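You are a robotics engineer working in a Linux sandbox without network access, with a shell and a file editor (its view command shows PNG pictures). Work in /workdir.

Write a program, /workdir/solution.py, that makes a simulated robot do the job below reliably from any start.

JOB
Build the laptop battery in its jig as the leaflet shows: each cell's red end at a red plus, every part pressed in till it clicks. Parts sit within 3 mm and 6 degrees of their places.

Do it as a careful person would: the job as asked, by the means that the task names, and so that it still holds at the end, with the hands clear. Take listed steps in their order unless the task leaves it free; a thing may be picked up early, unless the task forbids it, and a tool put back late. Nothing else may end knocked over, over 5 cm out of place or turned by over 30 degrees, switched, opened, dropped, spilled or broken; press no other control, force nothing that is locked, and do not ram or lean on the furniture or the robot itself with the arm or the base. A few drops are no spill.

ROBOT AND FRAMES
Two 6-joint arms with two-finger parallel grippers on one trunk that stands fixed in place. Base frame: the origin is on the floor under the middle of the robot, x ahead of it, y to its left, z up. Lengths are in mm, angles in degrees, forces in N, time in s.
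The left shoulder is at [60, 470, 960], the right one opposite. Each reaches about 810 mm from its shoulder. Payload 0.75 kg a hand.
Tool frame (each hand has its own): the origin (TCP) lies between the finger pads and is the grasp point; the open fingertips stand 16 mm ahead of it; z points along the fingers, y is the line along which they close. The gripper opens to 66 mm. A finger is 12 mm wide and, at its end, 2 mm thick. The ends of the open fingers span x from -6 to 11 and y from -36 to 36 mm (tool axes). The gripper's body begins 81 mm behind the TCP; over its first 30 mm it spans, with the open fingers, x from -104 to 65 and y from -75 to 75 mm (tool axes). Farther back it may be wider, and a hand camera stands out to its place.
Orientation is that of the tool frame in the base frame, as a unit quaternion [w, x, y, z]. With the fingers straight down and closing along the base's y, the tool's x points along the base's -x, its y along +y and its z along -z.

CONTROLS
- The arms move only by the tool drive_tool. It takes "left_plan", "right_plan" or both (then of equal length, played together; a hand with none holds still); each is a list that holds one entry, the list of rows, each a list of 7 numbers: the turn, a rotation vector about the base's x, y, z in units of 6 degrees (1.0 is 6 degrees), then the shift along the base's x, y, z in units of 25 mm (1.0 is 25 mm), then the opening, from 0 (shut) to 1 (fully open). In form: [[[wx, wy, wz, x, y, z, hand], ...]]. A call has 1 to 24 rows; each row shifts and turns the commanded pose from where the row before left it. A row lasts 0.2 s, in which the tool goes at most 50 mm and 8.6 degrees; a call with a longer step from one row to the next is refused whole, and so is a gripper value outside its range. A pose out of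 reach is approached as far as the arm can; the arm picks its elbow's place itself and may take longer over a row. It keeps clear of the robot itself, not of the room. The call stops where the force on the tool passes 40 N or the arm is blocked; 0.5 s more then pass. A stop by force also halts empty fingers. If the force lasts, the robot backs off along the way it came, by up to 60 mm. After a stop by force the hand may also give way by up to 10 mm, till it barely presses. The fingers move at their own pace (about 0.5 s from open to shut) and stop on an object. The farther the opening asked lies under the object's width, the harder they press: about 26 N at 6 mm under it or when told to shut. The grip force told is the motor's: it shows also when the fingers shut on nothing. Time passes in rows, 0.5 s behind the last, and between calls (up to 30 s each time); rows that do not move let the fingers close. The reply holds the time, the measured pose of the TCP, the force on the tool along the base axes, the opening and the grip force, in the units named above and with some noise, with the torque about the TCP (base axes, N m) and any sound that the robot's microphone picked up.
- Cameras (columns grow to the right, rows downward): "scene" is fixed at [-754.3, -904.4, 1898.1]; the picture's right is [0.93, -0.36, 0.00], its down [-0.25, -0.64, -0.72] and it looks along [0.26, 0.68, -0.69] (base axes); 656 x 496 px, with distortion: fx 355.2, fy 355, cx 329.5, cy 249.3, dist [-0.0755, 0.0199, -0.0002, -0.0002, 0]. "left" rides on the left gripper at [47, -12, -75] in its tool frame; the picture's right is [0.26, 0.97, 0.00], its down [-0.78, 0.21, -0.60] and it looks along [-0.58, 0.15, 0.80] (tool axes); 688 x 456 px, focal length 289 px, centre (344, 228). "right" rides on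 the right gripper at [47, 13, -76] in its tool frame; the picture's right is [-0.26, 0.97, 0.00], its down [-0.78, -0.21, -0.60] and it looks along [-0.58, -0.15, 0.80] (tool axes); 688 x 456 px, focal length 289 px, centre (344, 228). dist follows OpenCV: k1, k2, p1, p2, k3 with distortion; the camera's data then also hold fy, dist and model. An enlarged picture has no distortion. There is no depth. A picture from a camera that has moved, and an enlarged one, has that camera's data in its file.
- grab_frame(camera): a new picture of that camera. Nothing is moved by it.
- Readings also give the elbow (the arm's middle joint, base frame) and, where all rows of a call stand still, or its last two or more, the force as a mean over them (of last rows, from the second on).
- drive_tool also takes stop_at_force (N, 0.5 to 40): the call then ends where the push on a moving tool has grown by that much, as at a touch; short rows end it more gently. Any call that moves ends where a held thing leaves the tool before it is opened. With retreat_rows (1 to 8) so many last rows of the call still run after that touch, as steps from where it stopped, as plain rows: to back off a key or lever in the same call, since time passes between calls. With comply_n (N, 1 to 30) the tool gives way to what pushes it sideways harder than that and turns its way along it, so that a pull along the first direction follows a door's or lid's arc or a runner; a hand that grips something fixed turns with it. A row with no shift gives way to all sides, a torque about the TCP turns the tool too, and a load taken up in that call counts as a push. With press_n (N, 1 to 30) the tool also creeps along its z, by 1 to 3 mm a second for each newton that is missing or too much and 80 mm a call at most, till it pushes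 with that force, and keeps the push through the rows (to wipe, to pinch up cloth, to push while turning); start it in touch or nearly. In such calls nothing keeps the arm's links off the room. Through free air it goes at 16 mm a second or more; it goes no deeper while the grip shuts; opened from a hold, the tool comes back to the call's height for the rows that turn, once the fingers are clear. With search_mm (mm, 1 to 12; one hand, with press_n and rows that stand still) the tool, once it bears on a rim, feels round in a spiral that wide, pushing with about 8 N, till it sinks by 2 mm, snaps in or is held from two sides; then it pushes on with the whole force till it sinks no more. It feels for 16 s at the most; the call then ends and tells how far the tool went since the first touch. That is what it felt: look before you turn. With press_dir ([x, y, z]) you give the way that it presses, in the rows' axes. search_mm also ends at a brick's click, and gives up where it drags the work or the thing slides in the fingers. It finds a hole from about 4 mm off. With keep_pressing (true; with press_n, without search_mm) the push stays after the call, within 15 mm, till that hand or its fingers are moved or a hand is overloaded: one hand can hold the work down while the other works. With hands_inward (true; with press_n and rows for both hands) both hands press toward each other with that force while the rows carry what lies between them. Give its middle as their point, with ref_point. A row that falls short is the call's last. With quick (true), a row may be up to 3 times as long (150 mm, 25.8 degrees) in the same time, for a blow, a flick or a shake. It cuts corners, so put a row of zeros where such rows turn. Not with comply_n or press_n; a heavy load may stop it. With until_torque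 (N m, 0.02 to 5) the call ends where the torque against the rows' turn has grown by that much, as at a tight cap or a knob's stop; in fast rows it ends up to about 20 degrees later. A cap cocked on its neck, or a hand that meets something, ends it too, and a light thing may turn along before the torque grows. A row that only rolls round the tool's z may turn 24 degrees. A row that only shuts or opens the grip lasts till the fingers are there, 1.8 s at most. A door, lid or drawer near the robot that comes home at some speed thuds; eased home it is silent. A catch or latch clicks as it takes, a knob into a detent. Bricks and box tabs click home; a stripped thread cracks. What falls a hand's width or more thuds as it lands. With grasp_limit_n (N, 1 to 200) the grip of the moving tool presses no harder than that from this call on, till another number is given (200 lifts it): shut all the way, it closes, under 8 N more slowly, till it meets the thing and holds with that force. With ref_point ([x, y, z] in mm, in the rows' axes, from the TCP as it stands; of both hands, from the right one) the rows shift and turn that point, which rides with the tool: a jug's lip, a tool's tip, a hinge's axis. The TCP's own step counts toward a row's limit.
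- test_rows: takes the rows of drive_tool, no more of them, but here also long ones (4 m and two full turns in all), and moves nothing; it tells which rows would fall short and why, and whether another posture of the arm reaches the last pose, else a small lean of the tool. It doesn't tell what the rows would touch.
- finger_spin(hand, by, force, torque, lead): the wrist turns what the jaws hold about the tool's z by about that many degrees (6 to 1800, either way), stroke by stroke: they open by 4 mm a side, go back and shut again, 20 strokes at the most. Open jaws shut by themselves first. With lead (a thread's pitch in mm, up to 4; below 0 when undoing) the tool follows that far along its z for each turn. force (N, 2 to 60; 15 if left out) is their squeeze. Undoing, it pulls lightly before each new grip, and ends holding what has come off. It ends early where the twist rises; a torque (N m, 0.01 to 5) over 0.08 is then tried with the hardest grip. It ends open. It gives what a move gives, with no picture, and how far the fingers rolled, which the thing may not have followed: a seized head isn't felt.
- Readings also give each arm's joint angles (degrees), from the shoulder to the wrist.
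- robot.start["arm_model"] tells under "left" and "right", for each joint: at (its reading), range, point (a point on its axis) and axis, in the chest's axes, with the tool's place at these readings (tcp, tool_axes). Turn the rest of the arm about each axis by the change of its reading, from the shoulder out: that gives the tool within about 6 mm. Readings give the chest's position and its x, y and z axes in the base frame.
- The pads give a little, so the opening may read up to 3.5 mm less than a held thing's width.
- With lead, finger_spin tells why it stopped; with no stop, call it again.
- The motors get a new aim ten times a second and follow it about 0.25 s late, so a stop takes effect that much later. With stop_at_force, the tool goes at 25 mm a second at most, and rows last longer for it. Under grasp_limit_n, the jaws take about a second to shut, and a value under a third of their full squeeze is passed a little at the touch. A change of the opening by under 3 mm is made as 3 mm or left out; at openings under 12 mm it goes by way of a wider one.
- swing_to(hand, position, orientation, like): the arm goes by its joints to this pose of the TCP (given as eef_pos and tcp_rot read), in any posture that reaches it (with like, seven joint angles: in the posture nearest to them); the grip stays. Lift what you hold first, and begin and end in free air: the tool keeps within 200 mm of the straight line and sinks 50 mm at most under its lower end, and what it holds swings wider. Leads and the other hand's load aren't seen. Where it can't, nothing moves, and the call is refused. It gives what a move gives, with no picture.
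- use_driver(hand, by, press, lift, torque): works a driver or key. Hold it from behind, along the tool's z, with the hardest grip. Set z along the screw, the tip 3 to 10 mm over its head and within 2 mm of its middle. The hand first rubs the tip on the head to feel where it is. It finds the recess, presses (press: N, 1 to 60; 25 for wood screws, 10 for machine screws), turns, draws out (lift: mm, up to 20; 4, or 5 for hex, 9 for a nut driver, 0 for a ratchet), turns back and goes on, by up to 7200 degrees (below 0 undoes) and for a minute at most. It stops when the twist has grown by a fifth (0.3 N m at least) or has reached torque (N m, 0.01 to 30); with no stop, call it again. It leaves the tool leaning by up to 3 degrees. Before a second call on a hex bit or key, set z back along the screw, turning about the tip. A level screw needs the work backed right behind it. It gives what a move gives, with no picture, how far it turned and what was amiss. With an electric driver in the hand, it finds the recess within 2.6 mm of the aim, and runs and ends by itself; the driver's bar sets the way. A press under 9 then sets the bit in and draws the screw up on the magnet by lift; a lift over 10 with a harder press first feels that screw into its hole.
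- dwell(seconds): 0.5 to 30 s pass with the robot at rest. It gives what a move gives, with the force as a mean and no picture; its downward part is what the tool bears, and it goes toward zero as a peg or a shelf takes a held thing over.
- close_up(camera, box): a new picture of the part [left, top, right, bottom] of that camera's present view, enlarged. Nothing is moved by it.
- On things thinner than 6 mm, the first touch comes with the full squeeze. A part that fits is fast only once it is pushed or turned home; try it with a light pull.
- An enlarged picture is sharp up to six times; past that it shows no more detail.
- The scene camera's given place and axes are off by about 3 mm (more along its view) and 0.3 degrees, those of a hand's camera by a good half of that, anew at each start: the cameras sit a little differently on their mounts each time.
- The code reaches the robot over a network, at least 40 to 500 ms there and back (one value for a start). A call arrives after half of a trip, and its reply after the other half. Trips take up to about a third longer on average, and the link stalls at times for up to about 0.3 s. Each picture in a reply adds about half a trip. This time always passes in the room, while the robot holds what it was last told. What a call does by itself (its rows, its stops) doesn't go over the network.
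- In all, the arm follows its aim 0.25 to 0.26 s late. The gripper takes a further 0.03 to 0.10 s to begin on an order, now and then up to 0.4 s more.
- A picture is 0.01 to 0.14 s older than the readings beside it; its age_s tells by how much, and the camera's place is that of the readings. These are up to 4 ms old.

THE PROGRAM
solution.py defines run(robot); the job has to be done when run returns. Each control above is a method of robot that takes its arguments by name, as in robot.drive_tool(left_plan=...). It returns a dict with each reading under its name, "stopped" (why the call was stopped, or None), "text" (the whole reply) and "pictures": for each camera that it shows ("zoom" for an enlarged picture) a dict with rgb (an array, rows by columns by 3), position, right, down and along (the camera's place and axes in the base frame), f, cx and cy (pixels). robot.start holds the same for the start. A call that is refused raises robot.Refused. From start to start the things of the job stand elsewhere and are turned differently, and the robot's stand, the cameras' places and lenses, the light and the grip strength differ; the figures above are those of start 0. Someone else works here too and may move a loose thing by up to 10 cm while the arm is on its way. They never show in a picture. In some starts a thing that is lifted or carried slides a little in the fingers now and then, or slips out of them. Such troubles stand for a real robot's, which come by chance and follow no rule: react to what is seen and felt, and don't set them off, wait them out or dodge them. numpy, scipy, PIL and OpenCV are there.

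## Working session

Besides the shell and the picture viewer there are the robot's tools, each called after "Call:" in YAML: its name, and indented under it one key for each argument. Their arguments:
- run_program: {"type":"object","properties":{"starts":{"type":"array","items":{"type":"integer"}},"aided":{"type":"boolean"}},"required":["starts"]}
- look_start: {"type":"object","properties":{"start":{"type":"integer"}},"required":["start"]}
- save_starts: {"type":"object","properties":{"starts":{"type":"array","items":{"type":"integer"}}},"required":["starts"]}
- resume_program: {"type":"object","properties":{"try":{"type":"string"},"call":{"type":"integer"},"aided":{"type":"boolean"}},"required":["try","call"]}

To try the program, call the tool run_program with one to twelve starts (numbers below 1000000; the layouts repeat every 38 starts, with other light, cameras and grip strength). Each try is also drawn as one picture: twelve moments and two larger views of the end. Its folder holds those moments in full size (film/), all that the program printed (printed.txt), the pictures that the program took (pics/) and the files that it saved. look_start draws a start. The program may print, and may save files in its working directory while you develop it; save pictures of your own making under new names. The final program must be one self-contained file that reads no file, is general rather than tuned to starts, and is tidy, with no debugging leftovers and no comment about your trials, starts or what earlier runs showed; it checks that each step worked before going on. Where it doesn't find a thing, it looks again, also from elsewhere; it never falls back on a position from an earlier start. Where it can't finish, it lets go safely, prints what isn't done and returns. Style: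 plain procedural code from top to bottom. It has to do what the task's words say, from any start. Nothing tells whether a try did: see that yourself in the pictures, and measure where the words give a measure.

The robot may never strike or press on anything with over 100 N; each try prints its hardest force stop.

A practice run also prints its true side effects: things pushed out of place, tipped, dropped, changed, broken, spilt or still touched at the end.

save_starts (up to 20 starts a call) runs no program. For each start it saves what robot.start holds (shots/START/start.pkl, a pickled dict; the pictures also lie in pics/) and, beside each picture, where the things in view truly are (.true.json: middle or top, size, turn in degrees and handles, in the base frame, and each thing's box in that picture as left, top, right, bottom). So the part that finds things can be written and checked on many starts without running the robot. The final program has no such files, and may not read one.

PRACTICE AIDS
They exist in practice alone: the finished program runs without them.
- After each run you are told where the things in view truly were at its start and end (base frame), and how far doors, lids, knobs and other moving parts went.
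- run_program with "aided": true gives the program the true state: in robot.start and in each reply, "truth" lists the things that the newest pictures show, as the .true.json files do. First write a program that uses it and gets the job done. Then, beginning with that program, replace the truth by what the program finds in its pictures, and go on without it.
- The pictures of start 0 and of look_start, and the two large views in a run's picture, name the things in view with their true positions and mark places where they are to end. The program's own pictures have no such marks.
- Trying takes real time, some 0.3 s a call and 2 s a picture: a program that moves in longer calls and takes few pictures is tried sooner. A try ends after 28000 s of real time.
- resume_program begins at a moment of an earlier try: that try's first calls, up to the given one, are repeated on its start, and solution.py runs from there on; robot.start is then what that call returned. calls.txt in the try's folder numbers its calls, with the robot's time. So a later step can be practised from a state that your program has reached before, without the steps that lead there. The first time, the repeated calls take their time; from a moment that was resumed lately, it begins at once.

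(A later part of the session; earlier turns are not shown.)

```bash
cd /workdir; cat src/f_find.py
```

```text
# ---------------------------------------------------------------- finding the parts

def colours(view):
    """Each pixel's kind of colour, with what the hands and the jig account for marked as covered."""
    if "colours" not in view["kept"]:
        r, g, b = np.moveaxis(view["tone"] ** 2 - 4, 2, 0)
        r, b = r / g, b / g
        grey = (np.abs(r - 1.03) < 0.12) & (b > 0.78) & (b < 1.08)
        kinds = np.select([(r < 0.68) & (b < 0.92) & (b - r > 0.09), (r > 1.5) & (b > 0.68), (r > 1.05) & (b < 0.74),
                           (r + b > 2.12) & (b > 1.12) & (b > r), grey & (g > 135), grey, r < 0.91], range(7), OTHER)
        h, w = kinds.shape
        X = on_level(view, np.stack(np.meshgrid(np.arange(1.5, w, 4), np.arange(1.5, h, 4)), -1), 0).reshape(-1, 3)
        near = np.abs(X[:, :2]).max(1) < 330

        def shade(solids, where):
            mask = np.zeros(len(X), np.uint8)
            mask[where] = hidden(X[where], view["T"][:3, 3], solids, 1.0)
            return cv2.resize(mask.reshape(-(-h // 4), -1), (w, h)) > 0

        kinds[(kinds == DARK) & shade(OUTLINE, near) | (kinds == LIGHT) & shade(FIXTURES[1:], near)] = COVERED
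        kinds[shade(view["covers"], slice(None))] = COVERED
        view["kept"]["colours"] = np.pad(kinds.astype(np.uint8), 1, constant_values=COVERED)
    return view["kept"]["colours"]


def paint_match(kind, views, T):
    """For poses T of a part: how well the pictures show its colours (-1 to 1), and what share of them is in view."""
    paint = KINDS[kind]["paint"]
    wanted = paint[:, 6].astype(int)
    marks = np.eye(9) * 2 - 1
    marks[:, COVERED] = marks[:LIGHT, LIGHT] = marks[:, OTHER] = marks[LIGHT, DARK] = marks[GROUND, :GROUND] = 0
    marks[GROUND, KINDS[kind]["key"]] = -1
    X, normals = apply(T, paint[:, :3]), paint[:, 3:6] @ np.swapaxes(T[..., :3, :3], -1, -2)
    total, count, facing_any, shown_any = 0, 3, False, False
    for view in views:
        picture = colours(view)
        uv = np.round(project(view, X) + 1).clip(0, np.array(picture.shape[::-1]) - 1).astype(int)
        seen = picture[uv[..., 1], uv[..., 0]]
        slant = (normals * unit(view["T"][:3, 3] - X)).sum(-1)
        weight = np.where(wanted == GROUND, 0.6 * (np.abs(slant) < 0.55), np.clip(2 * slant - 0.4, 0, 1))
        total = total + (weight * marks[wanted, seen]).sum(-1)
        count = count + (weight * np.where(seen == COVERED, 0.15, 1)).sum(-1)
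        facing_any, shown_any = facing_any | (weight > 0.5), shown_any | (weight > 0.3) & (seen != COVERED)
    return total / count, (shown_any & facing_any).sum(-1) / np.maximum(facing_any.sum(-1), 1)


def ground_level(X):
    return np.where((np.abs(X[..., 0] - 45) < 150) & (np.abs(X[..., 1]) < 320), 0.0, -8.0)


def rest_poses(kind, roll, places, floor=-8.0):
    """Poses of a part that lies rolled this way at places (x, y, heading): flat, or tipped over the board's edge."""
    size = np.abs(euler("Y", roll)) @ KINDS[kind]["half"] * (0.01 if kind == "cell" else 1, 1, 1)
    feet = np.array([(x, y, 0) for x in (-1, 0, 1) for y in np.linspace(-1, 1, 7)]) * size
    steps = np.linspace(-1, 1, 9)
    slopes = np.array([(x, y, 0) for x in steps for y in steps]) * np.minimum(8 / size, 0.6)
    heading = euler("Z", places[:, 2:])
    ground = np.maximum(ground_level(apply(frame(heading, places), feet)), floor)
    heights = (ground[:, None] - slopes @ feet.T).max(2) + 0.2 * np.abs(slopes).sum(1)
    tilt = turn(np.arctan(np.cross(slopes[heights.argmin(1)], UP)))
    return frame(heading @ tilt @ euler("Y", roll), np.c_[places[:, :2], heights.min(1) + size[2]])


def rough_pose(kind, views, spot, roll, floor):
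    """The pose near a spot, lying rolled this way, at which a part's colours match the pictures best."""
    rng = np.random.default_rng(0)
    reach = 0.6 * KINDS[kind]["half"][1] + 4
    best = np.array([(*spot[:2], 0)])
    for share in (1, 0.25, 0.12, 0.06, 0.04):
        tries = 1500 if share == 1 else 500
        places = best[rng.integers(len(best), size=tries)]
        slides = rng.normal(size=(tries, 1)) * reach * (rng.random((tries, 1)) < 0.4)
        places = places + euler("Z", places[:, 2:])[:, :, 1] * slides + np.outer(rng.random(tries) < 0.2, (0, 0, 180))
        places = np.vstack([best, places + rng.normal(size=(tries, 3)) * share * (reach, reach, 120 * share ** 0.3)])
        T = rest_poses(kind, roll, places, floor)
        score = paint_match(kind, views, T)[0]
        order = np.argsort(-score)
        best = places[order[:12]]
    return score[order[0]], T[order[0]]


def fit_part(kind, views, T, cov, others=(), tries=600):
    """Fit a part's edges to the pictures and judge the result by its edges and its colours."""
    around = FIXTURES + SHELL + placed(others)
    near = [s for s in around if np.abs(s["corners"].mean(0) - T[:3, 3]).max() < np.ptp(s["corners"], axis=0).max() + 140]
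    if kind == "cell":
        cov = cov * np.outer(*[(1, 0.01, 1, 1, 1, 1)] * 2)
    found = fit(KINDS[kind]["solids"], [{**v, "covers": v["covers"] + near} for v in views], T, cov, tries)
    found["paint"], found["shown"] = paint_match(kind, views, found["T"])
    found["good"] = found["paint"] > 0.4 and found["share"] > 0.55 and found["seen"] > 20
    return found


def merit(found):
    return found["share"] + found["paint"] / 2


def identify(kind, views, spot, others):
    """The best fit of a part of this kind near a spot, however it lies there, on the table or on something."""
    raised = clearance(np.array([(*spot[:2], 4)]), OUTLINE + placed(others))[0] < 4
    guesses = [rough_pose(kind, views, spot, roll, floor)
               for roll in KINDS[kind]["rolls"] for floor in ((3, 12, 20) if raised else (-8,))]
    guesses.sort(key=lambda guess: -guess[0])
    fits = []
    for score, T in guesses[:3]:
        if score > max(0.25, guesses[0][0] - 0.25):
            found = fit_part(kind, views, T, doubt((4, 9, 4), 2.5), others)
            fits.append(fit_part(kind, views, found["T"], doubt((4, 9, 4), 2.5), others))
    return max(fits, key=merit, default=None)


def print_evidence(kind, views, T, others):
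    """Above zero if the views show print where it belongs on a part that lies at T, below zero if that place is blank."""
    middle, long, short, normal = (np.array(a, float) for a in KINDS[kind]["print"])
    u, v = np.meshgrid(*(np.linspace(-1, 1, int(4 * np.linalg.norm(a))) for a in (long, short)))
    shading = np.stack([np.ones_like(u), u, v, u * u, u * v, v * v], -1).reshape(-1, 6)
    evidence = 0.0
    for pose in T @ KINDS[kind]["same"]:
        X = apply(pose, middle + u[..., None] * long + v[..., None] * short)
        for view in views:
            sight = view["T"][:3, 3] - X.mean((0, 1))
            if (unit(sight) @ pose[:3, :3] @ normal > 0.33 and np.linalg.norm(sight) < 320
                    and visible(view, X[::3, ::3].reshape(-1, 3), FIXTURES + TABLE + SHELL + placed(others)).mean() > 0.9):
                tone = cv2.remap(view["tone"][..., 0], project(view, X).astype(np.float32), None, cv2.INTER_LINEAR).ravel()
                grain = np.abs(tone - shading @ np.linalg.lstsq(shading, tone, rcond=None)[0]).mean() / tone.mean()
                trace("grain", kind, grain)
                evidence += np.clip(np.log(grain / 0.013 + 1e-6), -1, 2)
    return evidence


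def in_zone(arm, X):
    """Which points lie over that part of the table on which the arms work."""
    x, y, _ = np.moveaxis(apply(inv(base_pose(arm)), X), -1, 0)
    return (x > 230) & (x < 690) & (np.abs(y) < 620) & (np.abs(X[..., 1]) < 540)


def well_seen(view, X):
    sight = X - view["T"][:3, 3]
    far = np.linalg.norm(sight, axis=1)
    return (far < 480) & (-sight[:, 2] > 0.5 * far)


def spots_of(arm, kind, view):
    """Places on the table where a picture shows a patch of a part's main colour, the largest first."""
    half = np.sort(KINDS[kind]["half"])
    mask = cv2.morphologyEx((colours(view) == KINDS[kind]["key"]).astype(np.uint8), cv2.MORPH_OPEN, np.ones((2, 2)))
    _, _, stats, centres = cv2.connectedComponentsWithStats(mask)
    X = on_level(view, centres[1:] - 1, 6)
    area = stats[1:, 4] * ((X - view["T"][:3, 3]) @ view["T"][:3, 2] / view["f"]) ** 2 / (4 * half[1] * half[2])
    ok = (area > 0.05) & (area < 3.5) & well_seen(view, X) & in_zone(arm, X)
    return X[ok][np.argsort(-area[ok])]


def missing(parts):
    return [kind for kind, count in COUNTS.items() if sum(part["kind"] == kind for part in parts) < count]


def forget(parts, part):
    parts[:] = [each for each in parts if each is not part]


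def note_parts(arm, views, false=()):
    """Bring the list of parts up to date with the last of these views. Tells the places that deserve a closer look.

    A part is not listed again at a place where one in false was."""
    parts, view, hints = arm["parts"], views[-1], []
    for part in lying(arm):
        paint, shown = paint_match(part["kind"], [view], part["T"])
        if not part["seated"] and paint < 0 and shown > 0.8 and well_seen(view, part["T"][None, :3, 3])[0]:
            trace("gone", part, paint)
            forget(parts, part)
    for kind in missing(parts):
        half = KINDS[kind]["half"]
        for spot in spots_of(arm, kind, view)[:8]:
            known = placed(parts + [part for part in false if part["kind"] == kind])
            if kind not in missing(parts) or clearance(spot[None], known)[0] < 3:
                continue
            earlier = [v for v in views[:-1] if visible(v, spot[None] + UP * 4)[0] and well_seen(v, spot[None])[0]]
            found = identify(kind, earlier[-2:] + [view], spot, parts)
            trace("spot", kind, spot, found)
            if not found or found["paint"] < 0.3 or not in_zone(arm, found["T"][:3, 3]):
                continue
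            core = apply(found["T"], np.outer(np.linspace(-0.9, 0.9, 15), (0, half[1], 0)))
            if found["good"] and found["shown"] > 0.8 and clearance(core, FIXTURES[1:] + known).min() > 0.4 * half.min():
                new = {"kind": kind, "T": found["T"], "seated": False, "cov": None}
                for part in lying(arm):
                    if not part["seated"] and clearance(np.r_[part["T"][:2, 3], found["T"][2, 3]], placed([new])) < 0:
                        forget(parts, part)
                parts.append(new)
            else:
                hints.append((kind, found["T"][:3, 3]))
    return hints


def loose(parts, kind):
    return [part for part in parts if part["kind"] == kind and not part["seated"]]


def others(arm, part):
    return [each for each in arm["parts"] if each is not part]


def misfit(part, seat):
    """How far the ends or the top of a part lie from where they would be in this seat."""
    kind = KINDS[part["kind"]]
    marks = kind["half"] * np.array([(0, -1, 0), (0, 1, 0), (0, 0, 1)])
    return np.linalg.norm(apply(part["T"] @ kind["same"], marks) - apply(seat, marks), axis=2).max(1).min()


def search(robot, arms, kind, near, false):
    """Look over the table, outward from a place, for the missing parts; once more and closer for one of this kind."""
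    arm, parts = arms[0], arms[0]["parts"]
    grid = np.array([(x, y, 5) for x in range(-220, 331, 55) for y in range(-495, 496, 55)], float)
    square = np.array([(x, y, 0) for x in (-1, 1) for y in (-1, 1)])
    for far in (270, 190):
        targets, hints, followed, views, last = grid[in_zone(arm, grid)], [], [], [], near
        while missing(parts) and (hints or len(targets)):
            if hints:
                name, spot = hints.pop(0)
                if name not in missing(parts) or any(np.linalg.norm(spot - done) < 30 for done in followed):
                    continue
                followed.append(spot)
                size = KINDS[name]["half"][1]
                view = look_from_nearer(robot, arms, spot + square * 0.7 * size, np.add((150, 210), size), views[-1:])
            else:
                i = np.argmin(np.linalg.norm(targets - near, axis=1) + np.linalg.norm(targets - last, axis=1))
                last, group = targets[i], targets[np.linalg.norm(targets - targets[i], axis=1) < far / 3]
                targets = np.delete(targets, i, axis=0)
                view = look_from_nearer(robot, arms, group, (far, far + 60))
            trace("search", arm, view, len(targets))
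            if view:
                views = views[-4:] + [view]
                hints += note_parts(arm, views, false)
                shown = visible(view, (targets[:, None] + square * 30).reshape(-1, 3)).reshape(-1, 4).all(1)
                targets = targets[~(shown & well_seen(view, targets))]
        if loose(parts, kind):
            return
        false = ()


def inspect(robot, arms, part, seat):
    """Look at a part closely from several sides to learn just how it lies. If it is not there, strike it off the list."""
    name, kind, arm = part["kind"], KINDS[part["kind"]], arms[0]
    views, rest, length = [], others(arm, part), kind["half"][1]
    part["cov"] = None
    while len(views) < (3 if part["cov"] is None else 5):
        face = part["T"][:3, :3] @ kind["print"][3] if "print" in kind else UP
        points = apply(part["T"], np.outer((-1, 0, 1), (0, length, 0)))
        view = look_from_nearer(robot, arms, points, np.add((135, 170, 230), 0.6 * length), views, face)
        if not view:
            break
        views.append(view)
        found = fit_part(name, views[-3:], part["T"], doubt(3, 2), rest)
        if not found["good"] or found["share"] < 0.78:
            anew = identify(name, views[-3:], part["T"][:3, 3], rest)
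            found = anew if anew and merit(anew) > merit(found) else found
        trace("seen", arm, view, found, part)
        if not found["good"] or clearance(found["T"][:3, 3], placed(rest)) < 0:
            if found["paint"] < 0.15 and found["shown"] > 0.7:
                break
            continue
        part["T"], part["cov"], evidence = found["T"], found["cov"], np.inf
        if "print" in kind:
            flip = frame(kind["flip"])
            evidence = np.subtract(*(print_evidence(name, views, T, rest) for T in (part["T"], part["T"] @ flip)))
            trace("evidence", evidence)
            if evidence < (-1.5 if misfit(part, seat) < 3 else 0):
                part["T"] = part["T"] @ flip
        if misfit(part, seat) < 3 or len(views) > 1 and abs(evidence) > 1.5:
            break
    if part["cov"] is None:
        forget(arm["parts"], part)
    for count in range(len(views)):
        note_parts(arm, views[:count + 1])


def find_part(robot, arms, kind, seat, near):
    """The loose part of this kind that lies nearest to a place, exactly known, or None if none can be found."""
    parts, false = arms[0]["parts"], []
    for _ in range(8):
        if kind in missing(parts):
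            search(robot, arms, kind, near, false)
        part = min(loose(parts, kind), key=lambda part: np.linalg.norm(part["T"][:3, 3] - near), default=None)
        if part is None or part["cov"] is not None:
            return part
        inspect(robot, arms, part, seat)
        near = part["T"][:3, 3]
        if part["cov"] is None:
            false.append(part)
        elif any(part is each for each in parts):
            return part
    return None
```

```bash
cd /workdir; cat src/g_plan.py
```

```text
# ---------------------------------------------------------------- choosing grasps

PAD = np.array([(x, 0, TIP - z) for x in np.arange(-1, 8.1) for z in np.arange(0.25, 7, 0.5)])
HAND_OVER = 3.0                                           # what passing a part to the other hand costs


def hold_cost(kind, grip, G):
    """How poorly these grasps hold: by little of the pads on the part, or far from its middle."""
    _, middle, half, _, _ = grip
    area = (np.abs(apply(G, PAD) - middle) <= half).all(-1).sum(-1) / 2
    inside = apply(inv(G), np.vstack([s["corners"] for s in KINDS[kind]["solids"]]))
    fits = (np.abs(inside[..., 0]).max(-1) > 50) & (np.abs(G[:, 1, 2]) < 0.72) | (inside[..., 2].min(-1) > -35)
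    cost = 3 * np.exp(-area / 14) + (np.linalg.norm(apply(G, TIPS), axis=-1) / 55) ** 2
    return np.where(fits & (area >= 5), cost, np.inf)


def grasps_of(kind):
    """All ways to pinch a part: the tool's poses in the part's frame, the widths, and the costs."""
    if "grasps" not in KINDS[kind]:
        found = []
        for grip in KINDS[kind]["grips"]:
            axis, middle, half, places, depths = grip
            closing = np.eye(3)[axis]
            first = np.roll(np.eye(3), axis - 1, axis=0)
            R = turn(np.radians(np.arange(0, 360, 15))[:, None] * closing) @ first
            R = np.vstack([R, R @ euler("Z", 180)])
            G = np.vstack([frame(R, np.add(middle, (0, y, 0)) + R @ (depth * UP - TIPS)) for y in places for depth in depths])
            if len(KINDS[kind]["same"]) > 2:
                G = G[G[:, 2, 2] < 0]
            cost = hold_cost(kind, grip, G)
            found.append([a[np.isfinite(cost)] for a in (G, np.full(len(G), 2.0 * half[axis]), cost)])
        KINDS[kind]["grasps"] = [np.concatenate(a) for a in zip(*found)]
    return KINDS[kind]["grasps"]


def finger_points(step):
    """Points on the shut hand, dense at the fingertips, and for each the way it goes when the hand opens."""
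    fingers = finger_solids(0.1)
    fine, coarse = skin(fingers[::3], step), skin(fingers, 5 * step)
    X = np.vstack([fine[fine[:, 2] > TIP - 18], coarse[coarse[:, 2] <= TIP - 18]])
    body = skin(BODY, 45)
    ways = np.outer(np.r_[np.sign(X[:, 1]), np.zeros(len(body))], (0, 1, 0))
    return np.vstack([X, body]), ways


HAND, OPENS = finger_points(3.0)


def hand_room(T, openings, solids, most=6.0):
    """How far the hand stays from the solids at each of these poses. Its body is given a wider berth."""
    X = HAND + OPENS * (np.broadcast_to(openings, len(T))[:, None, None] / 2 + 0.5)
    berth = np.clip((TIP - 15 - HAND[:, 2]) / 10, 0, 9)
    return (clearance(X @ np.swapaxes(T[:, :3, :3], 1, 2) + T[:, None, :3, 3], solids, most + 9) - berth).min(1)


def posture_cost(arm, T, away):
    """The cost of standing at these poses, and of standing a little way off them."""
    here, there = (strain(arm, joints_for(arm, pose)) for pose in (T, frame(p=away) @ T))
    return np.maximum(here, there)


def best_few(cost, most):
    order = np.argsort(cost)[:most]
    return order[np.isfinite(cost[order])]


def pick_costs(arm, part, G, widths, hold):
    """The cost of taking the lying part with each grasp, and how wide to open for it."""
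    T = part["T"] @ G
    cost, openings = np.full(len(G), np.inf), np.minimum(widths + 12, WIDEST)
    lowest = apply(T, np.array([(-1.5, 0, TIP), (8.6, 0, TIP)]))[..., 2].min(-1) - np.abs(T[:, 2, 1]) * widths / 2
    i = np.flatnonzero((T[:, 2, 2] < -0.3) & (lowest > part["T"][2, 3] - 22))
    cost[i] = posture_cost(arm, T[i], 25 * UP) + 1 + T[i, 2, 2] + 2 * T[i, 2, 1] ** 2
    i = best_few(cost + hold, 700)
    around = scenery(arm, part)
    ground = hand_room(T[i], openings[i], around[:2])
    i, ground = i[ground > -0.1], ground[ground > -0.1]
    checked = np.full(len(G), np.inf)
    for margin in (6, 2.5) if len(i) else ():
        opening = np.minimum(widths[i] + 2 * margin, WIDEST)
        room = np.minimum(hand_room(T[i], opening, around[2:]), hand_room(T[i], widths[i], around[2:]) + 1)
        room = np.minimum(room, hand_room(T[i] @ frame(p=-14 * UP), opening, around[2:]) - 1)
        total = np.where(room > 0, cost[i] + 2 * np.clip(1 - room / 3, 0, 1) + (6 - margin) / 4, np.inf)
        better = total < checked[i]
        checked[i[better]], openings[i[better]] = total[better], opening[better]
    return checked, openings


def place_costs(arm, part, seat, G, widths, hold):
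    """The cost of putting the part into its seat with each grasp, and the height at which to let go."""
    kind = KINDS[part["kind"]]
    T = seat @ G
    cost, heights = np.full(len(G), np.inf), np.zeros(len(G))
    i = np.flatnonzero(T[:, 2, 2] < -0.3)
    cost[i] = posture_cost(arm, T[i], (kind["rim"] + 15) * UP) + 1 + T[i, 2, 2]
    i = best_few(cost + hold, 500)
    around, checked = scenery(arm, part), np.full(len(G), np.inf)
    for height in np.arange(0, kind["drop"] + 0.1) if len(i) else ():
        raised = shifted(T[i], height * UP)
        room = np.minimum(hand_room(raised, widths[i] - 1, around), hand_room(raised, widths[i] + 3, around))
        total = np.where(room > 0.3, cost[i] + np.clip(1 - room / 1.5, 0, 1) + 0.25 * height + 0.4 * (height > 0), np.inf)
        better = total < checked[i]
        checked[i[better]], heights[i[better]] = total[better], height
    return checked, heights


def sharing_costs(grasp, width, G, widths):
    """The cost of the other hand's holding the part by each of G while one hand has it by grasp."""
    cost = np.full(len(G), np.inf)
    T = inv(grasp) @ G
    i = np.flatnonzero(T[:, 2, 2] < 0.55)
    if len(i):
        hand = finger_solids(width) + finger_solids(min(width + 12, WIDEST)) + BODY
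        room = hand_room(T[i], np.minimum(widths[i] + 12, WIDEST), hand, 14)
        cost[i] = np.where(room > 4, HAND_OVER + 1.5 * np.clip(1 - room / 14, 0, 1) + np.clip(T[i, 2, 2], 0, 1), np.inf)
    return cost


def meeting(giver, given, taker, taken):
    """The cost and the part's pose of a place where both hands can hold it by these grasps, low over the table."""
    R = Rotation.random(5000, random_state=0).as_matrix()
    downs = np.maximum((R @ given[:3, 2])[:, 2], (R @ taken[:3, 2])[:, 2])
    across = np.sign(giver["shoulder"][1]) * (R @ (taken[:3, 2] - given[:3, 2]))[:, 1]
    R = R[(downs < 0.1) & (across > 0)]
    base = base_pose(giver)
    spots = [(*apply(base, (x, y, 0))[:2], z) for x in (330, 400, 470) for y in (-90, 0, 90) for z in (65, 95, 135)]
    T = np.vstack([frame(R, spot) for spot in spots])
    cost = T[:, 2, 3] / 100 + 0.6 * (np.abs(T[:, 0, 3] - 9) < 60) * (np.abs(T[:, 1, 3]) < 150)
    for arm, G in ((giver, given), (taker, taken)):
        i = np.flatnonzero(np.isfinite(cost))
        cost[i] += posture_cost(arm, T[i] @ G, -50 * (T[i] @ G)[:, :3, 2]) if len(i) else 0
    i = best_few(cost, 150)
    for G in (given, taken) if len(i) else ():
        cost[i[hand_room(T[i] @ G, 40, scenery(giver), 15) < 12]] = np.inf
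    i = i[np.argmin(cost[i])] if len(i) else 0
    return cost[i], T[i]


def spread_out(G, cost, most):
    """The cheapest grasps that differ clearly from each other."""
    chosen = []
    for i in best_few(cost, 400):
        if len(chosen) < most and all(np.dot(gap(G[i], G[j]), (1 / 20, 1 / 40)) > 1 for j in chosen):
            chosen.append(i)
    return chosen


def plan(arms, part, seat, shunned, most_passes=2):
    """The cheapest way to bring a part to its seat: its cost, and a list of holds that is empty if there is no way.

    Holds like those in shunned cost more."""
    same = KINDS[part["kind"]]["same"]
    G, widths, hold = grasps_of(part["kind"])
    G, widths, hold = (same[:, None] @ G).reshape(-1, 4, 4), np.tile(widths, len(same)), np.tile(hold, len(same))

    def link(arm, i, **more):
        return {"arm": arm, "grasp": G[i], "width": widths[i], **more}

    holds, ends, firsts, routes = {}, {}, [], []
    for arm in arms:
        hand = arm["hand"]
        holds[hand] = hold + sum(2.0 * (np.dot((1 / 8, 1 / 20), gap(bad["grasp"], G)) < 1)
                                 for bad in shunned if bad["arm"] is arm)
        seating = place_costs(arm, part, seat, G, widths, holds[hand])[0]
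        ends[hand] = holds[hand] + np.tile(seating.reshape(len(same), -1).min(0), len(same))
        if arm["holds"] is part:
            first = {"arm": arm, "grasp": inv(arm["grasp"]), "width": arm["pinch"]}
            firsts.append((0.0, first))
            routes.append((placing(arm, seat)[0], [first]))
        elif arm["other"]["holds"] is not part:
            cost, openings = pick_costs(arm, part, G, widths, holds[hand])
            i = np.argmin(cost + ends[hand])
            routes.append((cost[i] + ends[hand][i], [link(arm, i, opening=openings[i])]))
            cost += holds[hand]
            firsts += [(cost[i], link(arm, i, opening=openings[i])) for i in spread_out(G, cost, 8)]
    best = min(routes, key=lambda route: route[0])
    for passes in range(1, most_passes + 1):
        routes = []
        for cost, first in firsts:
            arm, other = first["arm"], first["arm"]["other"]
            if cost + passes * (HAND_OVER + 1) >= best[0]:
                continue
            if passes == 1:
                total, i = np.full(len(G), np.inf), best_few(ends[other["hand"]], 1200)
                total[i] = cost + ends[other["hand"]][i] + sharing_costs(first["grasp"], first["width"], G[i], widths[i])
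                routes += [(total[j], [first, link(other, j)]) for j in spread_out(G, total, 3)]
                continue
            i = best_few(holds[other["hand"]] + np.random.default_rng(0).random(len(G)), 900)
            middle = cost + holds[other["hand"]][i] + sharing_costs(first["grasp"], first["width"], G[i], widths[i])
            i, middle = i[np.isfinite(middle)], middle[np.isfinite(middle)]
            for last in spread_out(G, ends[arm["hand"]], 3) if len(i) else ():
                total = middle + ends[arm["hand"]][last] + sharing_costs(G[last], widths[last], G[i], widths[i])
                routes += [(total[j], [first, link(other, i[j]), link(arm, last)]) for j in best_few(total, 1)]
        for cost, route in sorted(routes, key=lambda route: route[0])[:14]:
            for a, b in zip(route, route[1:]):
                if cost + 0.65 < best[0]:
                    extra, b["meeting"] = meeting(a["arm"], a["grasp"], b["arm"], b["grasp"])
                    cost += extra
                else:
                    cost = np.inf
            best = min(best, (cost, route), key=lambda route: route[0])
    trace("plan", part, best)
    return best if np.isfinite(best[0]) else (np.inf, [])


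def placing(arm, seat):
    """For the part as it is held: the cost of seating it, which way round it goes in, and the height of release."""
    same = KINDS[arm["holds"]["kind"]]["same"]
    cost, heights = place_costs(arm, arm["holds"], seat, same @ inv(arm["grasp"]), np.full(len(same), arm["pinch"]), 0)
    i = np.argmin(cost)
    return cost[i], seat @ same[i], heights[i]
```

```bash
cd /workdir; cat src/h_handle.py src/i_main.py xc.py sm.sh lib.py
```

```text
# ---------------------------------------------------------------- taking, passing and seating a part

def has_hold(arm):
    return abs(arm["width"] - arm["pinch"] + 1) < max(2.2, 0.2 * arm["pinch"])


def shut_on(robot, arm, part, hold):
    """Shut the fingers on a part, which the hold's grasp centres between them. Tells whether they have it."""
    set_fingers(robot, arm, 0)
    arm["pinch"] = hold["width"]
    if not has_hold(arm):
        return False
    meant, grasp = inv(hold["grasp"]), inv(tool_pose(arm)) @ part["T"]
    slip = numbers_of(grasp @ inv(meant)) * (0, 1, 0, 1, 0, 1)
    arm["holds"], arm["grasp"] = part, pose_of(slip) @ meant
    arm["grasp"][[0, 2], 3] = grasp[[0, 2], 3]
    arm["first_grasp"], part["cov"] = arm["grasp"], None
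    return True


def let_go(robot, arm, way):
    """Open the fingers a little and draw the hand away by this much."""
    arm["holds"] = None
    set_fingers(robot, arm, arm["width"] + 4)
    move(robot, arm, shifted(tool_pose(arm), way), 8)


def put_down(robot, arm):
    """Lay what the hand holds on a free place of the board."""
    R = (euler("Z", np.arange(0, 360, 30)[:, None])[:, None] @ DOWN @ euler("Y", np.arange(-60, 61, 15)[:, None]))
    T = frame(R.reshape(-1, 3, 3))
    load, points = skin(load_solids(arm), 9), hand_points(arm)
    lowest, middle = apply(T, points)[..., 2].min(1), apply(T, arm["grasp"][:3, 3])
    T[:, :3, 3] = np.c_[-middle[:, :2], 1 - lowest]
    fall = middle[:, 2] - lowest
    spots = [(x, y, 0) for x in (-70, 0, 100, 140) for y in range(-280, 281, 40)]
    T = np.vstack([shifted(T, spot) for spot in spots])
    cost = posture_cost(arm, T, 30 * UP) + np.tile(fall, len(spots)) / 4 + gap(tool_pose(arm), T)[0] / 200
    around = surroundings(arm)[2:]
    for i in best_few(cost, 1500):
        if clearance(apply(T[i], load), around, 20).min() > 15 and clearance(apply(T[i], points), around).min() > 6:
            park(robot, arm["other"])
            if travel(robot, arm, joints_for(arm, shifted(T[i], 25 * UP))):
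                move(robot, arm, T[i], 6)
            break
    trace("put down", tool_pose(arm)[:3, 3])
    let_go(robot, arm, 30 * UP)


def check_hold(robot, arm):
    """See how the part sits in the fingers. Tells the view, or None if the hand no longer has the part."""
    part, view, fits = arm["holds"], look(robot, arm), []
    for start, degrees, mm, tries in (("first_grasp", (2, 3, 1.5), (1, 0.4, 0.7), 600), ("grasp", (3, 12, 3), (4, 0.6, 4), 900),
                                      ("grasp", (6, 30, 6), (10, 0.8, 10), 4000)):
        to_part = inv(arm[start]) @ frame(p=TIPS - 3 * UP)
        R, A = to_part[:3, :3], np.eye(6)
        A[:3, :3], A[3:, 3:], A[3:, :3] = R, R, np.cross(to_part[:3, 3], R.T).T
        cov = A @ doubt(degrees, mm) @ A.T
        found = fit_part(part["kind"], [view], tool_pose(arm) @ arm[start], cov, others(arm, part), tries)
        trace("held", arm, view, found, start)
        fits.append(found)
        if found["share"] > (0.62 if has_hold(arm) else 0.8) and found["surprise"] < 16 and found["paint"] > 0:
            arm["grasp"] = inv(tool_pose(arm)) @ found["T"]
            arm["first_grasp"] = arm[start]
            arm["pinch"] = arm["pinch"] if has_hold(arm) else arm["width"] + 1
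            carry(arm)
            return view
    if has_hold(arm) and (arm["width"] > 1.5 or fits[0]["paint"] > 0):
        return view
    if arm["width"] > 1.5:
        put_down(robot, arm)
    arm["holds"] = None
    return None


def pick(robot, arm, part, hold):
    """Take a lying part. Tells whether the hand has it afterwards."""
    cov, part["cov"] = part["cov"], None
    park(robot, arm["other"])
    set_fingers(robot, arm, hold["opening"])
    if not travel(robot, arm, joints_for(arm, backed(part["T"] @ hold["grasp"], 35))):
        return False
    view = look(robot, arm)
    found = fit_part(part["kind"], [view], part["T"], cov + doubt(0.6, 0.7), others(arm, part))
    trace("pick", arm, view, found, part)
    if found["seen"] > 20 and (found["share"] < 0.5 or found["paint"] < 0.1 or found["surprise"] > 20):
        return False
    part["T"] = found["T"]
    goal = part["T"] @ hold["grasp"]
    move(robot, arm, backed(goal, 22))
    play = settle(robot, arm, backed(goal, 8), goal, 0.9)
    thin = hand_room(goal[None], hold["opening"], scenery(arm)[:2])[0] < 1.6
    swing(robot, arm, joints_for(arm, shifted(goal, -1.5 * thin * UP)), play)
    if not shut_on(robot, arm, part, hold):
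        trace("missed", arm["width"])
        set_fingers(robot, arm, max(hold["opening"], arm["width"] + 5))
        move(robot, arm, backed(goal, 35), 10)
        return False
    move(robot, arm, shifted(goal, 28 * UP), 8)
    return check_hold(robot, arm) is not None


def hand_over(robot, giver, hold):
    """Pass the part to the other hand. Tells whether that hand has it afterwards."""
    taker, part = giver["other"], giver["holds"]
    park(robot, taker)
    arrived = travel(robot, giver, joints_for(giver, hold["meeting"] @ inv(giver["grasp"])))
    if not check_hold(robot, giver) or not arrived:
        return False
    set_fingers(robot, taker, hold["width"] + 12)
    if not travel(robot, taker, joints_for(taker, backed(part["T"] @ hold["grasp"], 55))):
        return False
    seen = part["T"]
    for mm in (25, 20):
        view = look(robot, taker)
        found = fit_part(part["kind"], [view], part["T"], doubt(1.5, 1.5), others(taker, part))
        trace("offer", taker, view, found, part)
        seen = found["T"] if found["share"] > 0.55 else seen
        move(robot, taker, backed(seen @ hold["grasp"], mm))
    goal = seen @ hold["grasp"]
    play = settle(robot, taker, backed(goal, 10), goal, 1.0)
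    swing(robot, taker, joints_for(taker, goal), play)
    part["T"] = seen
    leaver = giver if has_hold(giver) and shut_on(robot, taker, part, hold) else taker
    leaver["holds"] = None
    set_fingers(robot, leaver, max(leaver["width"], hold["width"] * (leaver is taker)) + 13)
    move(robot, leaver, backed(tool_pose(leaver), 55), 10)
    park(robot, leaver)
    return check_hold(robot, leaver["other"]) is not None and leaver is giver


def shell_pose(arm, view):
    """The shell has a little play in its jig: where this view shows it."""
    covered = {**view, "covers": view["covers"] + FIXTURES[1:] + placed(arm["parts"])}
    found = fit(SHELL, [covered], np.eye(4), doubt((0.05, 0.05, 0.3), (0.7, 0.7, 0.1)), 0)
    trace("shell", found)
    return found["T"] if found["share"] > 0.55 and found["seen"] > 60 else np.eye(4)


def push_home(robot, arm, q, play, most):
    """Push down harder and harder until it clicks, then ease off."""
    clicks = arm["clicks"]
    for force in np.arange(5, most + 1, 4.5):
        stopped = swing(robot, arm, q, play + pushing(arm, q, force))
        trace("push", arm, force)
        if stopped or arm["clicks"] > clicks:
            break
    swing(robot, arm, q, play)


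def way_in(arm, seat, drop):
    """The held part's poses on its way into a seat. One that fits closely is set against its stop with one end first."""
    kind = KINDS[arm["holds"]["kind"]]
    rim, tuck, foot = kind["rim"], kind.get("tuck", 0), seat[:3, 3] - kind["half"][2] * UP
    end = -np.sign(foot[1]) if abs(foot[1]) > 50 else np.copysign(1, (seat @ inv(arm["grasp"]))[1, 3] - foot[1])

    def pose(height, along, slope):
        tilt = turn((-end * slope / (2 * kind["half"][1]), 0, 0))
        return frame(tilt, foot + (0, end * along * (tuck > 0), height + slope / 2)) @ shifted(seat, -foot)

    middle = pose(rim - 2 - tuck / 2, 1.8, tuck / 2) if tuck else pose((rim + drop) / 2, 0, 0)
    return np.array([pose(rim + 12, -3.5, tuck), pose(rim + 2, -3.5, tuck), middle, pose(drop - 1.5 * (drop == 0), 0.5, 0)])


def insert(robot, arm, seat, aside):
    """Lower the held part into its seat and let go. Tells whether it went in; if not, it is kept in the hand."""
    part, clicks = arm["holds"], arm["clicks"]
    park(robot, arm["other"])
    _, seat, drop = placing(arm, seat)
    arrived = travel(robot, arm, joints_for(arm, way_in(arm, seat, drop)[0] @ inv(arm["grasp"])))
    view = check_hold(robot, arm)
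    if not view or not arrived:
        return False
    cost, seat, drop = placing(arm, seat)
    if not np.isfinite(cost):
        return False
    seat = shell_pose(arm, view) @ seat
    above, ready, *down = way_in(arm, shifted(seat, (*aside, 0)), drop) @ inv(arm["grasp"])
    move(robot, arm, above, 10)
    play = settle(robot, arm, ready, down[0], 0.5, KINDS[part["kind"]]["half"][1])
    for T in down:
        swing(robot, arm, joints_for(arm, T), play)
        trace("lower", arm, T, seat)
    if arm["clicks"] == clicks:
        if not check_hold(robot, arm):
            move(robot, arm, above, 8)
            return False
        trace("in", misfit(part, shifted(seat, drop * UP)))
        if misfit(part, shifted(seat, drop * UP)) > 3.5 and misfit(part, seat) > 3.5:
            move(robot, arm, shifted(tool_pose(arm), (above[2, 3] - tool_pose(arm)[2, 3]) * UP), 6)
            return False
        if drop == 0:
            push_home(robot, arm, joints_for(arm, shifted(down[-1], 1.5 * UP)), play, 19)
    let_go(robot, arm, 25 * UP)
    part["T"] = seat
    return True


# ---------------------------------------------------------------- pressing and sliding with the fingertips

def touch(robot, arms, part, along, shift=(0, 0, 0)):
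    """Set the shut fingertips on top of a part, about so far along it, in a posture that allows this shift.

    Tells the arm, the tool's pose and the joints' play, or None if it cannot be reached."""
    half, P = KINDS[part["kind"]]["half"], part["T"]
    heading = euler("Z", np.degrees(np.arctan2(-P[0, 1], P[1, 1])))
    leans = [(a, b) for a in range(-50, 51, 10) for b in range(-50, 51, 10)]
    R = (heading @ euler("XY", leans)[:, None] @ euler("Z", np.arange(0, 360, 90)[:, None]) @ DOWN).reshape(-1, 3, 3)
    lowest = TIPS + np.outer(np.clip(-R[:, 2, 0] * 40, -5, 5), (1, 0, 0))
    places = np.array([0, -0.35, 0.35, -0.7, 0.7])
    spots = apply(P, np.outer(places, (0, half[1], 0))) + (np.abs(P[2, :3]) * half)[::2].max() * UP
    T = np.vstack([frame(R, spot - (R @ lowest[..., None])[..., 0]) for spot in spots])
    narrow = half[0] < 12
    cost = 4 * (1 + R[:, 2, 2]) + narrow * (3 * np.abs(R[:, :, 0] @ P[:3, 1]) + 3 * np.abs(R[:, 2, 0])) + np.abs(R[:, 2, 0])
    cost = (cost + 8 * np.abs(places - along)[:, None]).ravel()
    costs = np.array([cost + posture_cost(arm, T, np.add(shift, 20 * UP))
                      + np.abs(joints_for(arm, T) - arm["q"]).sum(1) / 150 for arm in arms])
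    around = scenery(arms[0], part)
    for k in best_few(costs.ravel(), 200):
        arm, goal = arms[k // len(T)], T[k % len(T)]
        if hand_room(shifted(goal, np.outer((0, 0.5, 1), shift) + UP), 0, around).min() > 0.3:
            break
    else:
        return None
    park(robot, arm["other"])
    set_fingers(robot, arm, 0)
    if not travel(robot, arm, joints_for(arm, shifted(goal, 20 * UP))):
        return None
    look(robot, arm)
    play = settle(robot, arm, shifted(goal, 5 * UP), goal, 0.7)
    swing(robot, arm, joints_for(arm, goal), play)
    trace("touch", arm, apply(goal, TIPS))
    return arm, goal, play


def press(robot, arms, part, along):
    """Press a part that lies in its seat until it clicks."""
    clicks, touching = clicks_heard(arms), touch(robot, arms, part, along)
    part["cov"] = None
    if touching:
        arm, goal, play = touching
        if clicks_heard(arms) == clicks:
            push_home(robot, arm, joints_for(arm, goal), play, 33)
        move(robot, arm, shifted(goal, 25 * UP), 10)


def draw_nearer(robot, arms, part, seat):
    """Slide a part that is hard to reach over the table, to a free place from where it is easier to seat."""
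    P, body, around = part["T"], skin(placed([part]), 12), scenery(arms[0], part)[2:]
    room = min(clearance(body, around).min() - 0.5, 10)
    options = []
    for shift in np.array([(x, y, 0) for x in (-25, -55, -85) for y in (-100, -50, 0, 50, 100)], float):
        if clearance(body + np.linspace(0.2, 1, 5)[:, None, None] * shift, around).min() >= room:
            part["T"] = shifted(P, shift + (ground_level(P[:3, 3] + shift) - ground_level(P[:3, 3])) * UP / 3)
            far = min(max(reach_to(arm, part["T"][:3, 3]), reach_to(arm, seat[:3, 3])) + reach_to(arm, part["T"][:3, 3])
                      for arm in arms)
            options.append((min(plan(arms, part, seat, (), 0)[0], 8) + far / 100 + abs(shift[1]) / 200, shift))
    part["T"], part["cov"] = P, None
    for _, shift in sorted(options, key=lambda option: option[0])[:3]:
        touching = touch(robot, arms, part, 0, shift)
        trace("draw", shift, touching is not None)
        if touching:
            arm, goal, play = touching
            swing(robot, arm, joints_for(arm, goal), play + pushing(arm, joints_for(arm, goal), 5))
            follow(robot, arm, [q + pushing(arm, q, 5) for q in line(arm, goal, shifted(goal, shift), 6)])
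            part["T"] = shifted(P, (tool_pose(arm)[:3, 3] - goal[:3, 3]) * (1, 1, 0))
            trace("drawn", part["T"][:3, 3], arm["force"])
            swing(robot, arm, joints_for(arm, shifted(tool_pose(arm), 30 * UP)), 0)
            return


# ---------------------------------------------------------------- the job

ASIDES = [(0, 0), (0, 0), (0.7, 0.7), (-0.7, -0.7), (0.7, -0.7), (-0.7, 0.7)]
PRESS_PLACES = [0, 0.7, -0.7]


def build(robot, arms, kind, seat):
    """Bring one part of this kind into its seat and make it click. Tells whether that is done."""
    part, shunned, clicks = None, [], clicks_heard(arms)
    misses = presses = slides = 0
    for _ in range(36):
        holder = next((arm for arm in arms if arm["holds"]), None)
        if not holder:
            part = find_part(robot, arms, kind, seat, (part["T"] if part else seat)[:3, 3])
            if part is None:
                return False
            off, pressed = misfit(part, seat), presses == len(PRESS_PLACES)
            trace("off", off, clicks_heard(arms) - clicks, presses)
            if off < 2.5 and clicks_heard(arms) > clicks or off < 1.5 and pressed:
                part["T"], part["seated"] = seat, True
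                return True
            if off < 4 and not pressed:
                part["T"] = frame(seat[:3, :3], part["T"][:3, 3])
                press(robot, arms, part, PRESS_PLACES[presses])
                presses += 1
                continue
        _, route = plan(arms, part, seat, shunned)
        if not holder and slides < 4 and (not route or kind == "lid" and len(route) > 1 and slides < 2):
            draw_nearer(robot, arms, part, seat)
            slides += 1
        elif not route and holder:
            put_down(robot, holder)
        elif not route:
            return False
        elif not holder:
            presses = 0
            if not pick(robot, route[0]["arm"], part, route[0]):
                shunned.append(route[0])
            clicks = clicks_heard(arms)
        elif len(route) > 1:
            if not hand_over(robot, holder, route[1]):
                shunned.append(route[1])
        elif not insert(robot, holder, seat, ASIDES[misses % len(ASIDES)]):
            misses += 1
            if misses % 4 == 0 and holder["holds"]:
                shunned.append(route[0])
                put_down(robot, holder)
    return False


def run(robot):
    arms, parts, steps = [new_arm(robot.start, hand) for hand in ("right", "left")], [], list(STEPS)
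    for arm, other in zip(arms, arms[::-1]):
        arm["other"], arm["parts"] = other, parts
        measure_mount(arm, robot.start["pictures"][arm["hand"]])
    if all(get_bearings(robot, arm) for arm in arms):
        search(robot, arms, steps[0][0], np.zeros(3), ())
        while steps and build(robot, arms, *steps[0]):
            trace("=========", steps[0][0], steps[0][1][:3, 3])
            steps.pop(0)
    else:
        print("The jig was not found.")
    for arm in arms:
        if arm["holds"]:
            put_down(robot, arm)
    for arm in arms:
        park(robot, arm)
    print("Not done: " + ", ".join(kind for kind, _ in steps) if steps else "The battery is built.")


import pickle,time
R_=[None]
def say(*a): print(*a,file=open('trace.txt','a'))
def deg(T): return numbers_of(T)*np.r_[[57.3]*3,1,1,1]
def fs(f): return 'share %.2f seen %d sur %.1f'%(f['share'],f['seen'],f['surprise'])+(' paint %.2f/%.2f'%(f['paint'],f['shown']) if 'paint' in f else '')
def tip(arm): return apply(tool_pose(arm),TIPS)
def desc(l):
    G=l['grasp']; return '%s w%.0f tip%s a%s'%(l['arm']['hand'][0],l['width'],np.round(apply(G,TIPS)).astype(int).tolist(),np.round(G[:3,2],1).tolist())+(' @%s'%np.round(l['meeting'][:3,3]).astype(int).tolist() if 'meeting' in l else '')
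def trace(tag,*a):
    robot=R_[0]; n=robot.n
    if tag in('look','jig') and a[2]:
        arm,view,found=a; bad=not(found["seen"] > 40 and found["share"] > 0.5 and found["surprise"] < 45)
        say(n,'      ',tag,arm['hand'][0],np.round(arm['q']),fs(found),deg(found['T']),'BADLOOK' if bad else '')
        if bad: keep('badlook',arm,view)
    elif tag=='replies':
        for r in a[1]:
            h=[l for l in r['text'].split('\n') if l.startswith('heard')]
            if h or r['stopped']: say(n,'  !!',h,r['stopped'],a[0]['hand'],tip(a[0]),a[0]['force'])
    elif tag=='refused': say(n,'       refused',a[1])
    elif tag=='mount': say(n,'       mount',a[0]['hand'],fs(a[1]),deg(a[1]['T']))
    elif tag=='travel':
        if a[1][0]>0: say(n,'   TRAVEL lack %.1f room %.1f'%a[1][:2],a[2],a[0]['hand'])
    elif tag=='settle': say(n,'       settle',a[0]*np.r_[[57.3]*3,1,1,1])
    elif tag=='plan': say(n,'PLAN',a[0]['kind'],a[0]['T'][:3,3],'%.1f'%a[1][0],' | '.join(map(desc,a[1][1])))
    elif tag=='held':
        arm,view,f,start=a; k=arm['holds']['kind']; g=inv(tool_pose(arm))@f['T']
        say(n,'   held',start,fs(f),'w',arm['width'],'d',deg(g@inv(arm['first_grasp']))[:3],g[:3,3]-arm['first_grasp'][:3,3],'at',f['T'][:3,3],true(k,f['T'][:3,3])); keep('held',arm,view,kind=k,P=f['T'])
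    elif tag=='pick':
        arm,view,f,p=a; say(n,'   pick',fs(f),f['T'][:3,3],true(p['kind'],f['T'][:3,3])); keep('pick',arm,view,kind=p['kind'],P=f['T'])
    elif tag=='offer':
        arm,view,f,p=a; say(n,'   offer',fs(f),deg(inv(p['T'])@f['T']),f['T'][:3,3],true(p['kind'],f['T'][:3,3])); keep('offer',arm,view,kind=p['kind'],P=f['T'])
    elif tag=='shell': say(n,'       shell',fs(a[0]),deg(a[0]['T']))
    elif tag=='push': say(n,'     push',a[1],'tip',tip(a[0]),'F',a[0]['force'])
    elif tag=='touch': say(n,'     touch',a[1],'tip',tip(a[0]),'F',a[0]['force'])
    elif tag=='lower':
        arm,T,seat=a; rel=lambda P:deg(frame(p=-seat[:3,3])@P@frame(seat[:3,:3].T))
        say(n,'     lower want',rel(T@arm['grasp'])[[0,4,5]],'is',rel(arm['holds']['T']),'F',arm['force'])
    elif tag=='spot':
        if a[2]: say(n,'       spot',a[0],a[1],fs(a[2]),a[2]['T'][:3,3])
    elif tag=='grain': pass
    elif tag=='gone': say(n,'   GONE',a[0]['kind'],a[0]['T'][:3,3],a[1])
    elif tag=='search': say(n,'   search',a[1] and a[1]['T'][:3,3],'left',a[2],missing(a[0]['parts'])); keep('search',a[0],a[1])
    elif tag=='seen':
        arm,view,f,p=a; say(n,'   seen',p['kind'],fs(f),deg(f['T']),true(p['kind'],f['T'][:3,3])); keep('seen',arm,view,kind=p['kind'],P=f['T'])
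    elif tag=='=========': say(n,tag,*a,'cpu %.0f'%time.process_time(),'t',robot.t)
    else: say(n,tag,*a)
def keep(tag,arm,v,**more):
    if v and v.get('kept',{}).get('logged')!=tag:
        v['kept']['logged']=tag
        pickle.dump((tag,R_[0].n,arm['hand'],{**{k:v[k] for k in('f','c','T','covers','q')},'png':cv2.imencode('.png',v['rgb'])[1],**more}),open('log.pkl','ab'))
NAME={'cell':'battery cell','plate':'contact plate','controller':'controller board','connector':'battery connector','lid':'battery lid'}
class Spy:
    def __init__(s,r):
        s.r=r; s.start=r.start; s.Refused=r.Refused; s.n=0; s.t=0; s.truth=r.start.get('truth',[]); R_[0]=s
        sh=[t['centre'] for t in s.truth if t['name']=='battery shell']; s.O=np.array(sh[0])-[9,0,10] if sh else None
        np.set_printoptions(suppress=True,precision=2,linewidth=200)
    def __getattr__(s,k):
        def f(**kw):
            s.n+=1; r=getattr(s.r,k)(**kw); s.t=r.get('time_s',s.t)
            if r.get('truth'): s.truth=r['truth']
            return r
        return f
def true(kind,P):
    robot=R_[0]; c=[t for t in robot.truth if t['name']==NAME[kind]]
    if not c or robot.O is None: return ''
    t=min(c,key=lambda t:np.linalg.norm(np.array(t['centre'])-robot.O-P)); return 'true %s %s/%s'%((np.array(t['centre'])-robot.O).astype(int).tolist(),t['yaw'],t.get('tilt'))
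run_=run
def run(robot):
    import os; say({k:v for k,v in os.environ.items() if 'THREADS' in k},cv2.getNumThreads())
    run_(Spy(robot))
#!/bin/bash
# short summary of a run's trace
for d in runs/$1*; do echo "#### $d"; grep -E "=====|!!|BADLOOK|TRAVEL|GONE|missed|put down|draw|held grasp|^[0-9]+ (off|in) " $d/trace.txt | cut -c1-${2:-150}; done
"""development helpers: loads the sources and adds drawing"""
import glob,pickle,sys,time,json,os
for _f in sorted(glob.glob('/workdir/src/*.py')): exec(compile(open(_f).read(),_f,'exec'))
np.set_printoptions(suppress=True,precision=2,linewidth=200)
def trace(*a): pass
def full(v): return {**v,**view_of({'rgb':v['rgb'],'f':v['f'],'cx':v['c'][0],'cy':v['c'][1]},v['T'],v['covers'])}
def overlay(v,S,step=3,scale=1,col=(255,255,0),im=None):
    if im is None: im=cv2.resize(v['rgb'],None,fx=scale,fy=scale,interpolation=cv2.INTER_CUBIC)
    if S:
        X=edge_points(S,v,step)[0]
        for u in (project(v,X)+.5)*scale-.5: im[int(round(u[1])),int(round(u[0]))]=col
    return im
def crop(v,P,r,scale=3,size=None):
    u=np.round(project(v,np.asarray(P,float))).astype(int); rx,ry=(r,r) if np.isscalar(r) else r
    im=cv2.copyMakeBorder(v['rgb'],400,400,400,400,cv2.BORDER_CONSTANT); u=u.clip(-100,(788,556))
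    return im[400+u[1]-ry:400+u[1]+ry,400+u[0]-rx:400+u[0]+rx]
def zoomed(v,P,r,scale,*layers):
    u=np.round(project(v,np.asarray(P,float))).astype(int).clip(0,(688,456)); rx,ry=(r,r) if np.isscalar(r) else r
    im=overlay(v,[],scale=scale)
    for S,col in zip(layers,((255,255,0),(255,0,255),(0,255,255))): overlay(v,S,2,scale,col,im)
    im=cv2.copyMakeBorder(im,*[400*scale]*4,cv2.BORDER_CONSTANT); u=(u+400)*scale
    return im[u[1]-ry*scale:u[1]+ry*scale,u[0]-rx*scale:u[0]+rx*scale].copy()
def label(im,t):
    im=np.ascontiguousarray(im); cv2.putText(im,str(t),(3,14),cv2.FONT_HERSHEY_SIMPLEX,.45,(0,0,0),3); cv2.putText(im,str(t),(3,14),cv2.FONT_HERSHEY_SIMPLEX,.45,(255,255,0),1); return im
def sheet(ims,cols,f='/tmp/m.png',scale=1):
    if scale!=1: ims=[cv2.resize(i,None,fx=scale,fy=scale,interpolation=cv2.INTER_AREA) for i in ims]
    h=max(i.shape[0] for i in ims);w=max(i.shape[1] for i in ims)
    out=np.zeros((h*((len(ims)+cols-1)//cols),w*cols,3),np.uint8)
    for k,i in enumerate(ims): out[k//cols*h:k//cols*h+i.shape[0],k%cols*w:k%cols*w+i.shape[1]]=i
    cv2.imwrite(f,out[:,:,::-1])
def load_log(run):
    f=open(glob.glob(f'/workdir/runs/{run}*/log.pkl')[0],'rb'); L=[]
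    while True:
        try: L.append(pickle.load(f))
        except EOFError: return L
        if 'png' in L[-1][3]: L[-1][3]['rgb']=cv2.imdecode(L[-1][3].pop('png'),1)
def show_log(run,pick,r=(150,110),scale=1,cols=4,draw=True):
    ims=[]
    for tag,n,h,v in load_log(run):
        if pick(tag,n,v):
            S=moved(KINDS[v['kind']]['solids'],v['P']) if draw and 'P' in v else []
            ims.append(label(zoomed(v,v['P'][:3,3],r,scale,S) if r and 'P' in v else overlay(v,S,scale=scale),f"{n} {tag} {h} {v.get('kind','')}"))
    sheet(ims,cols)
```

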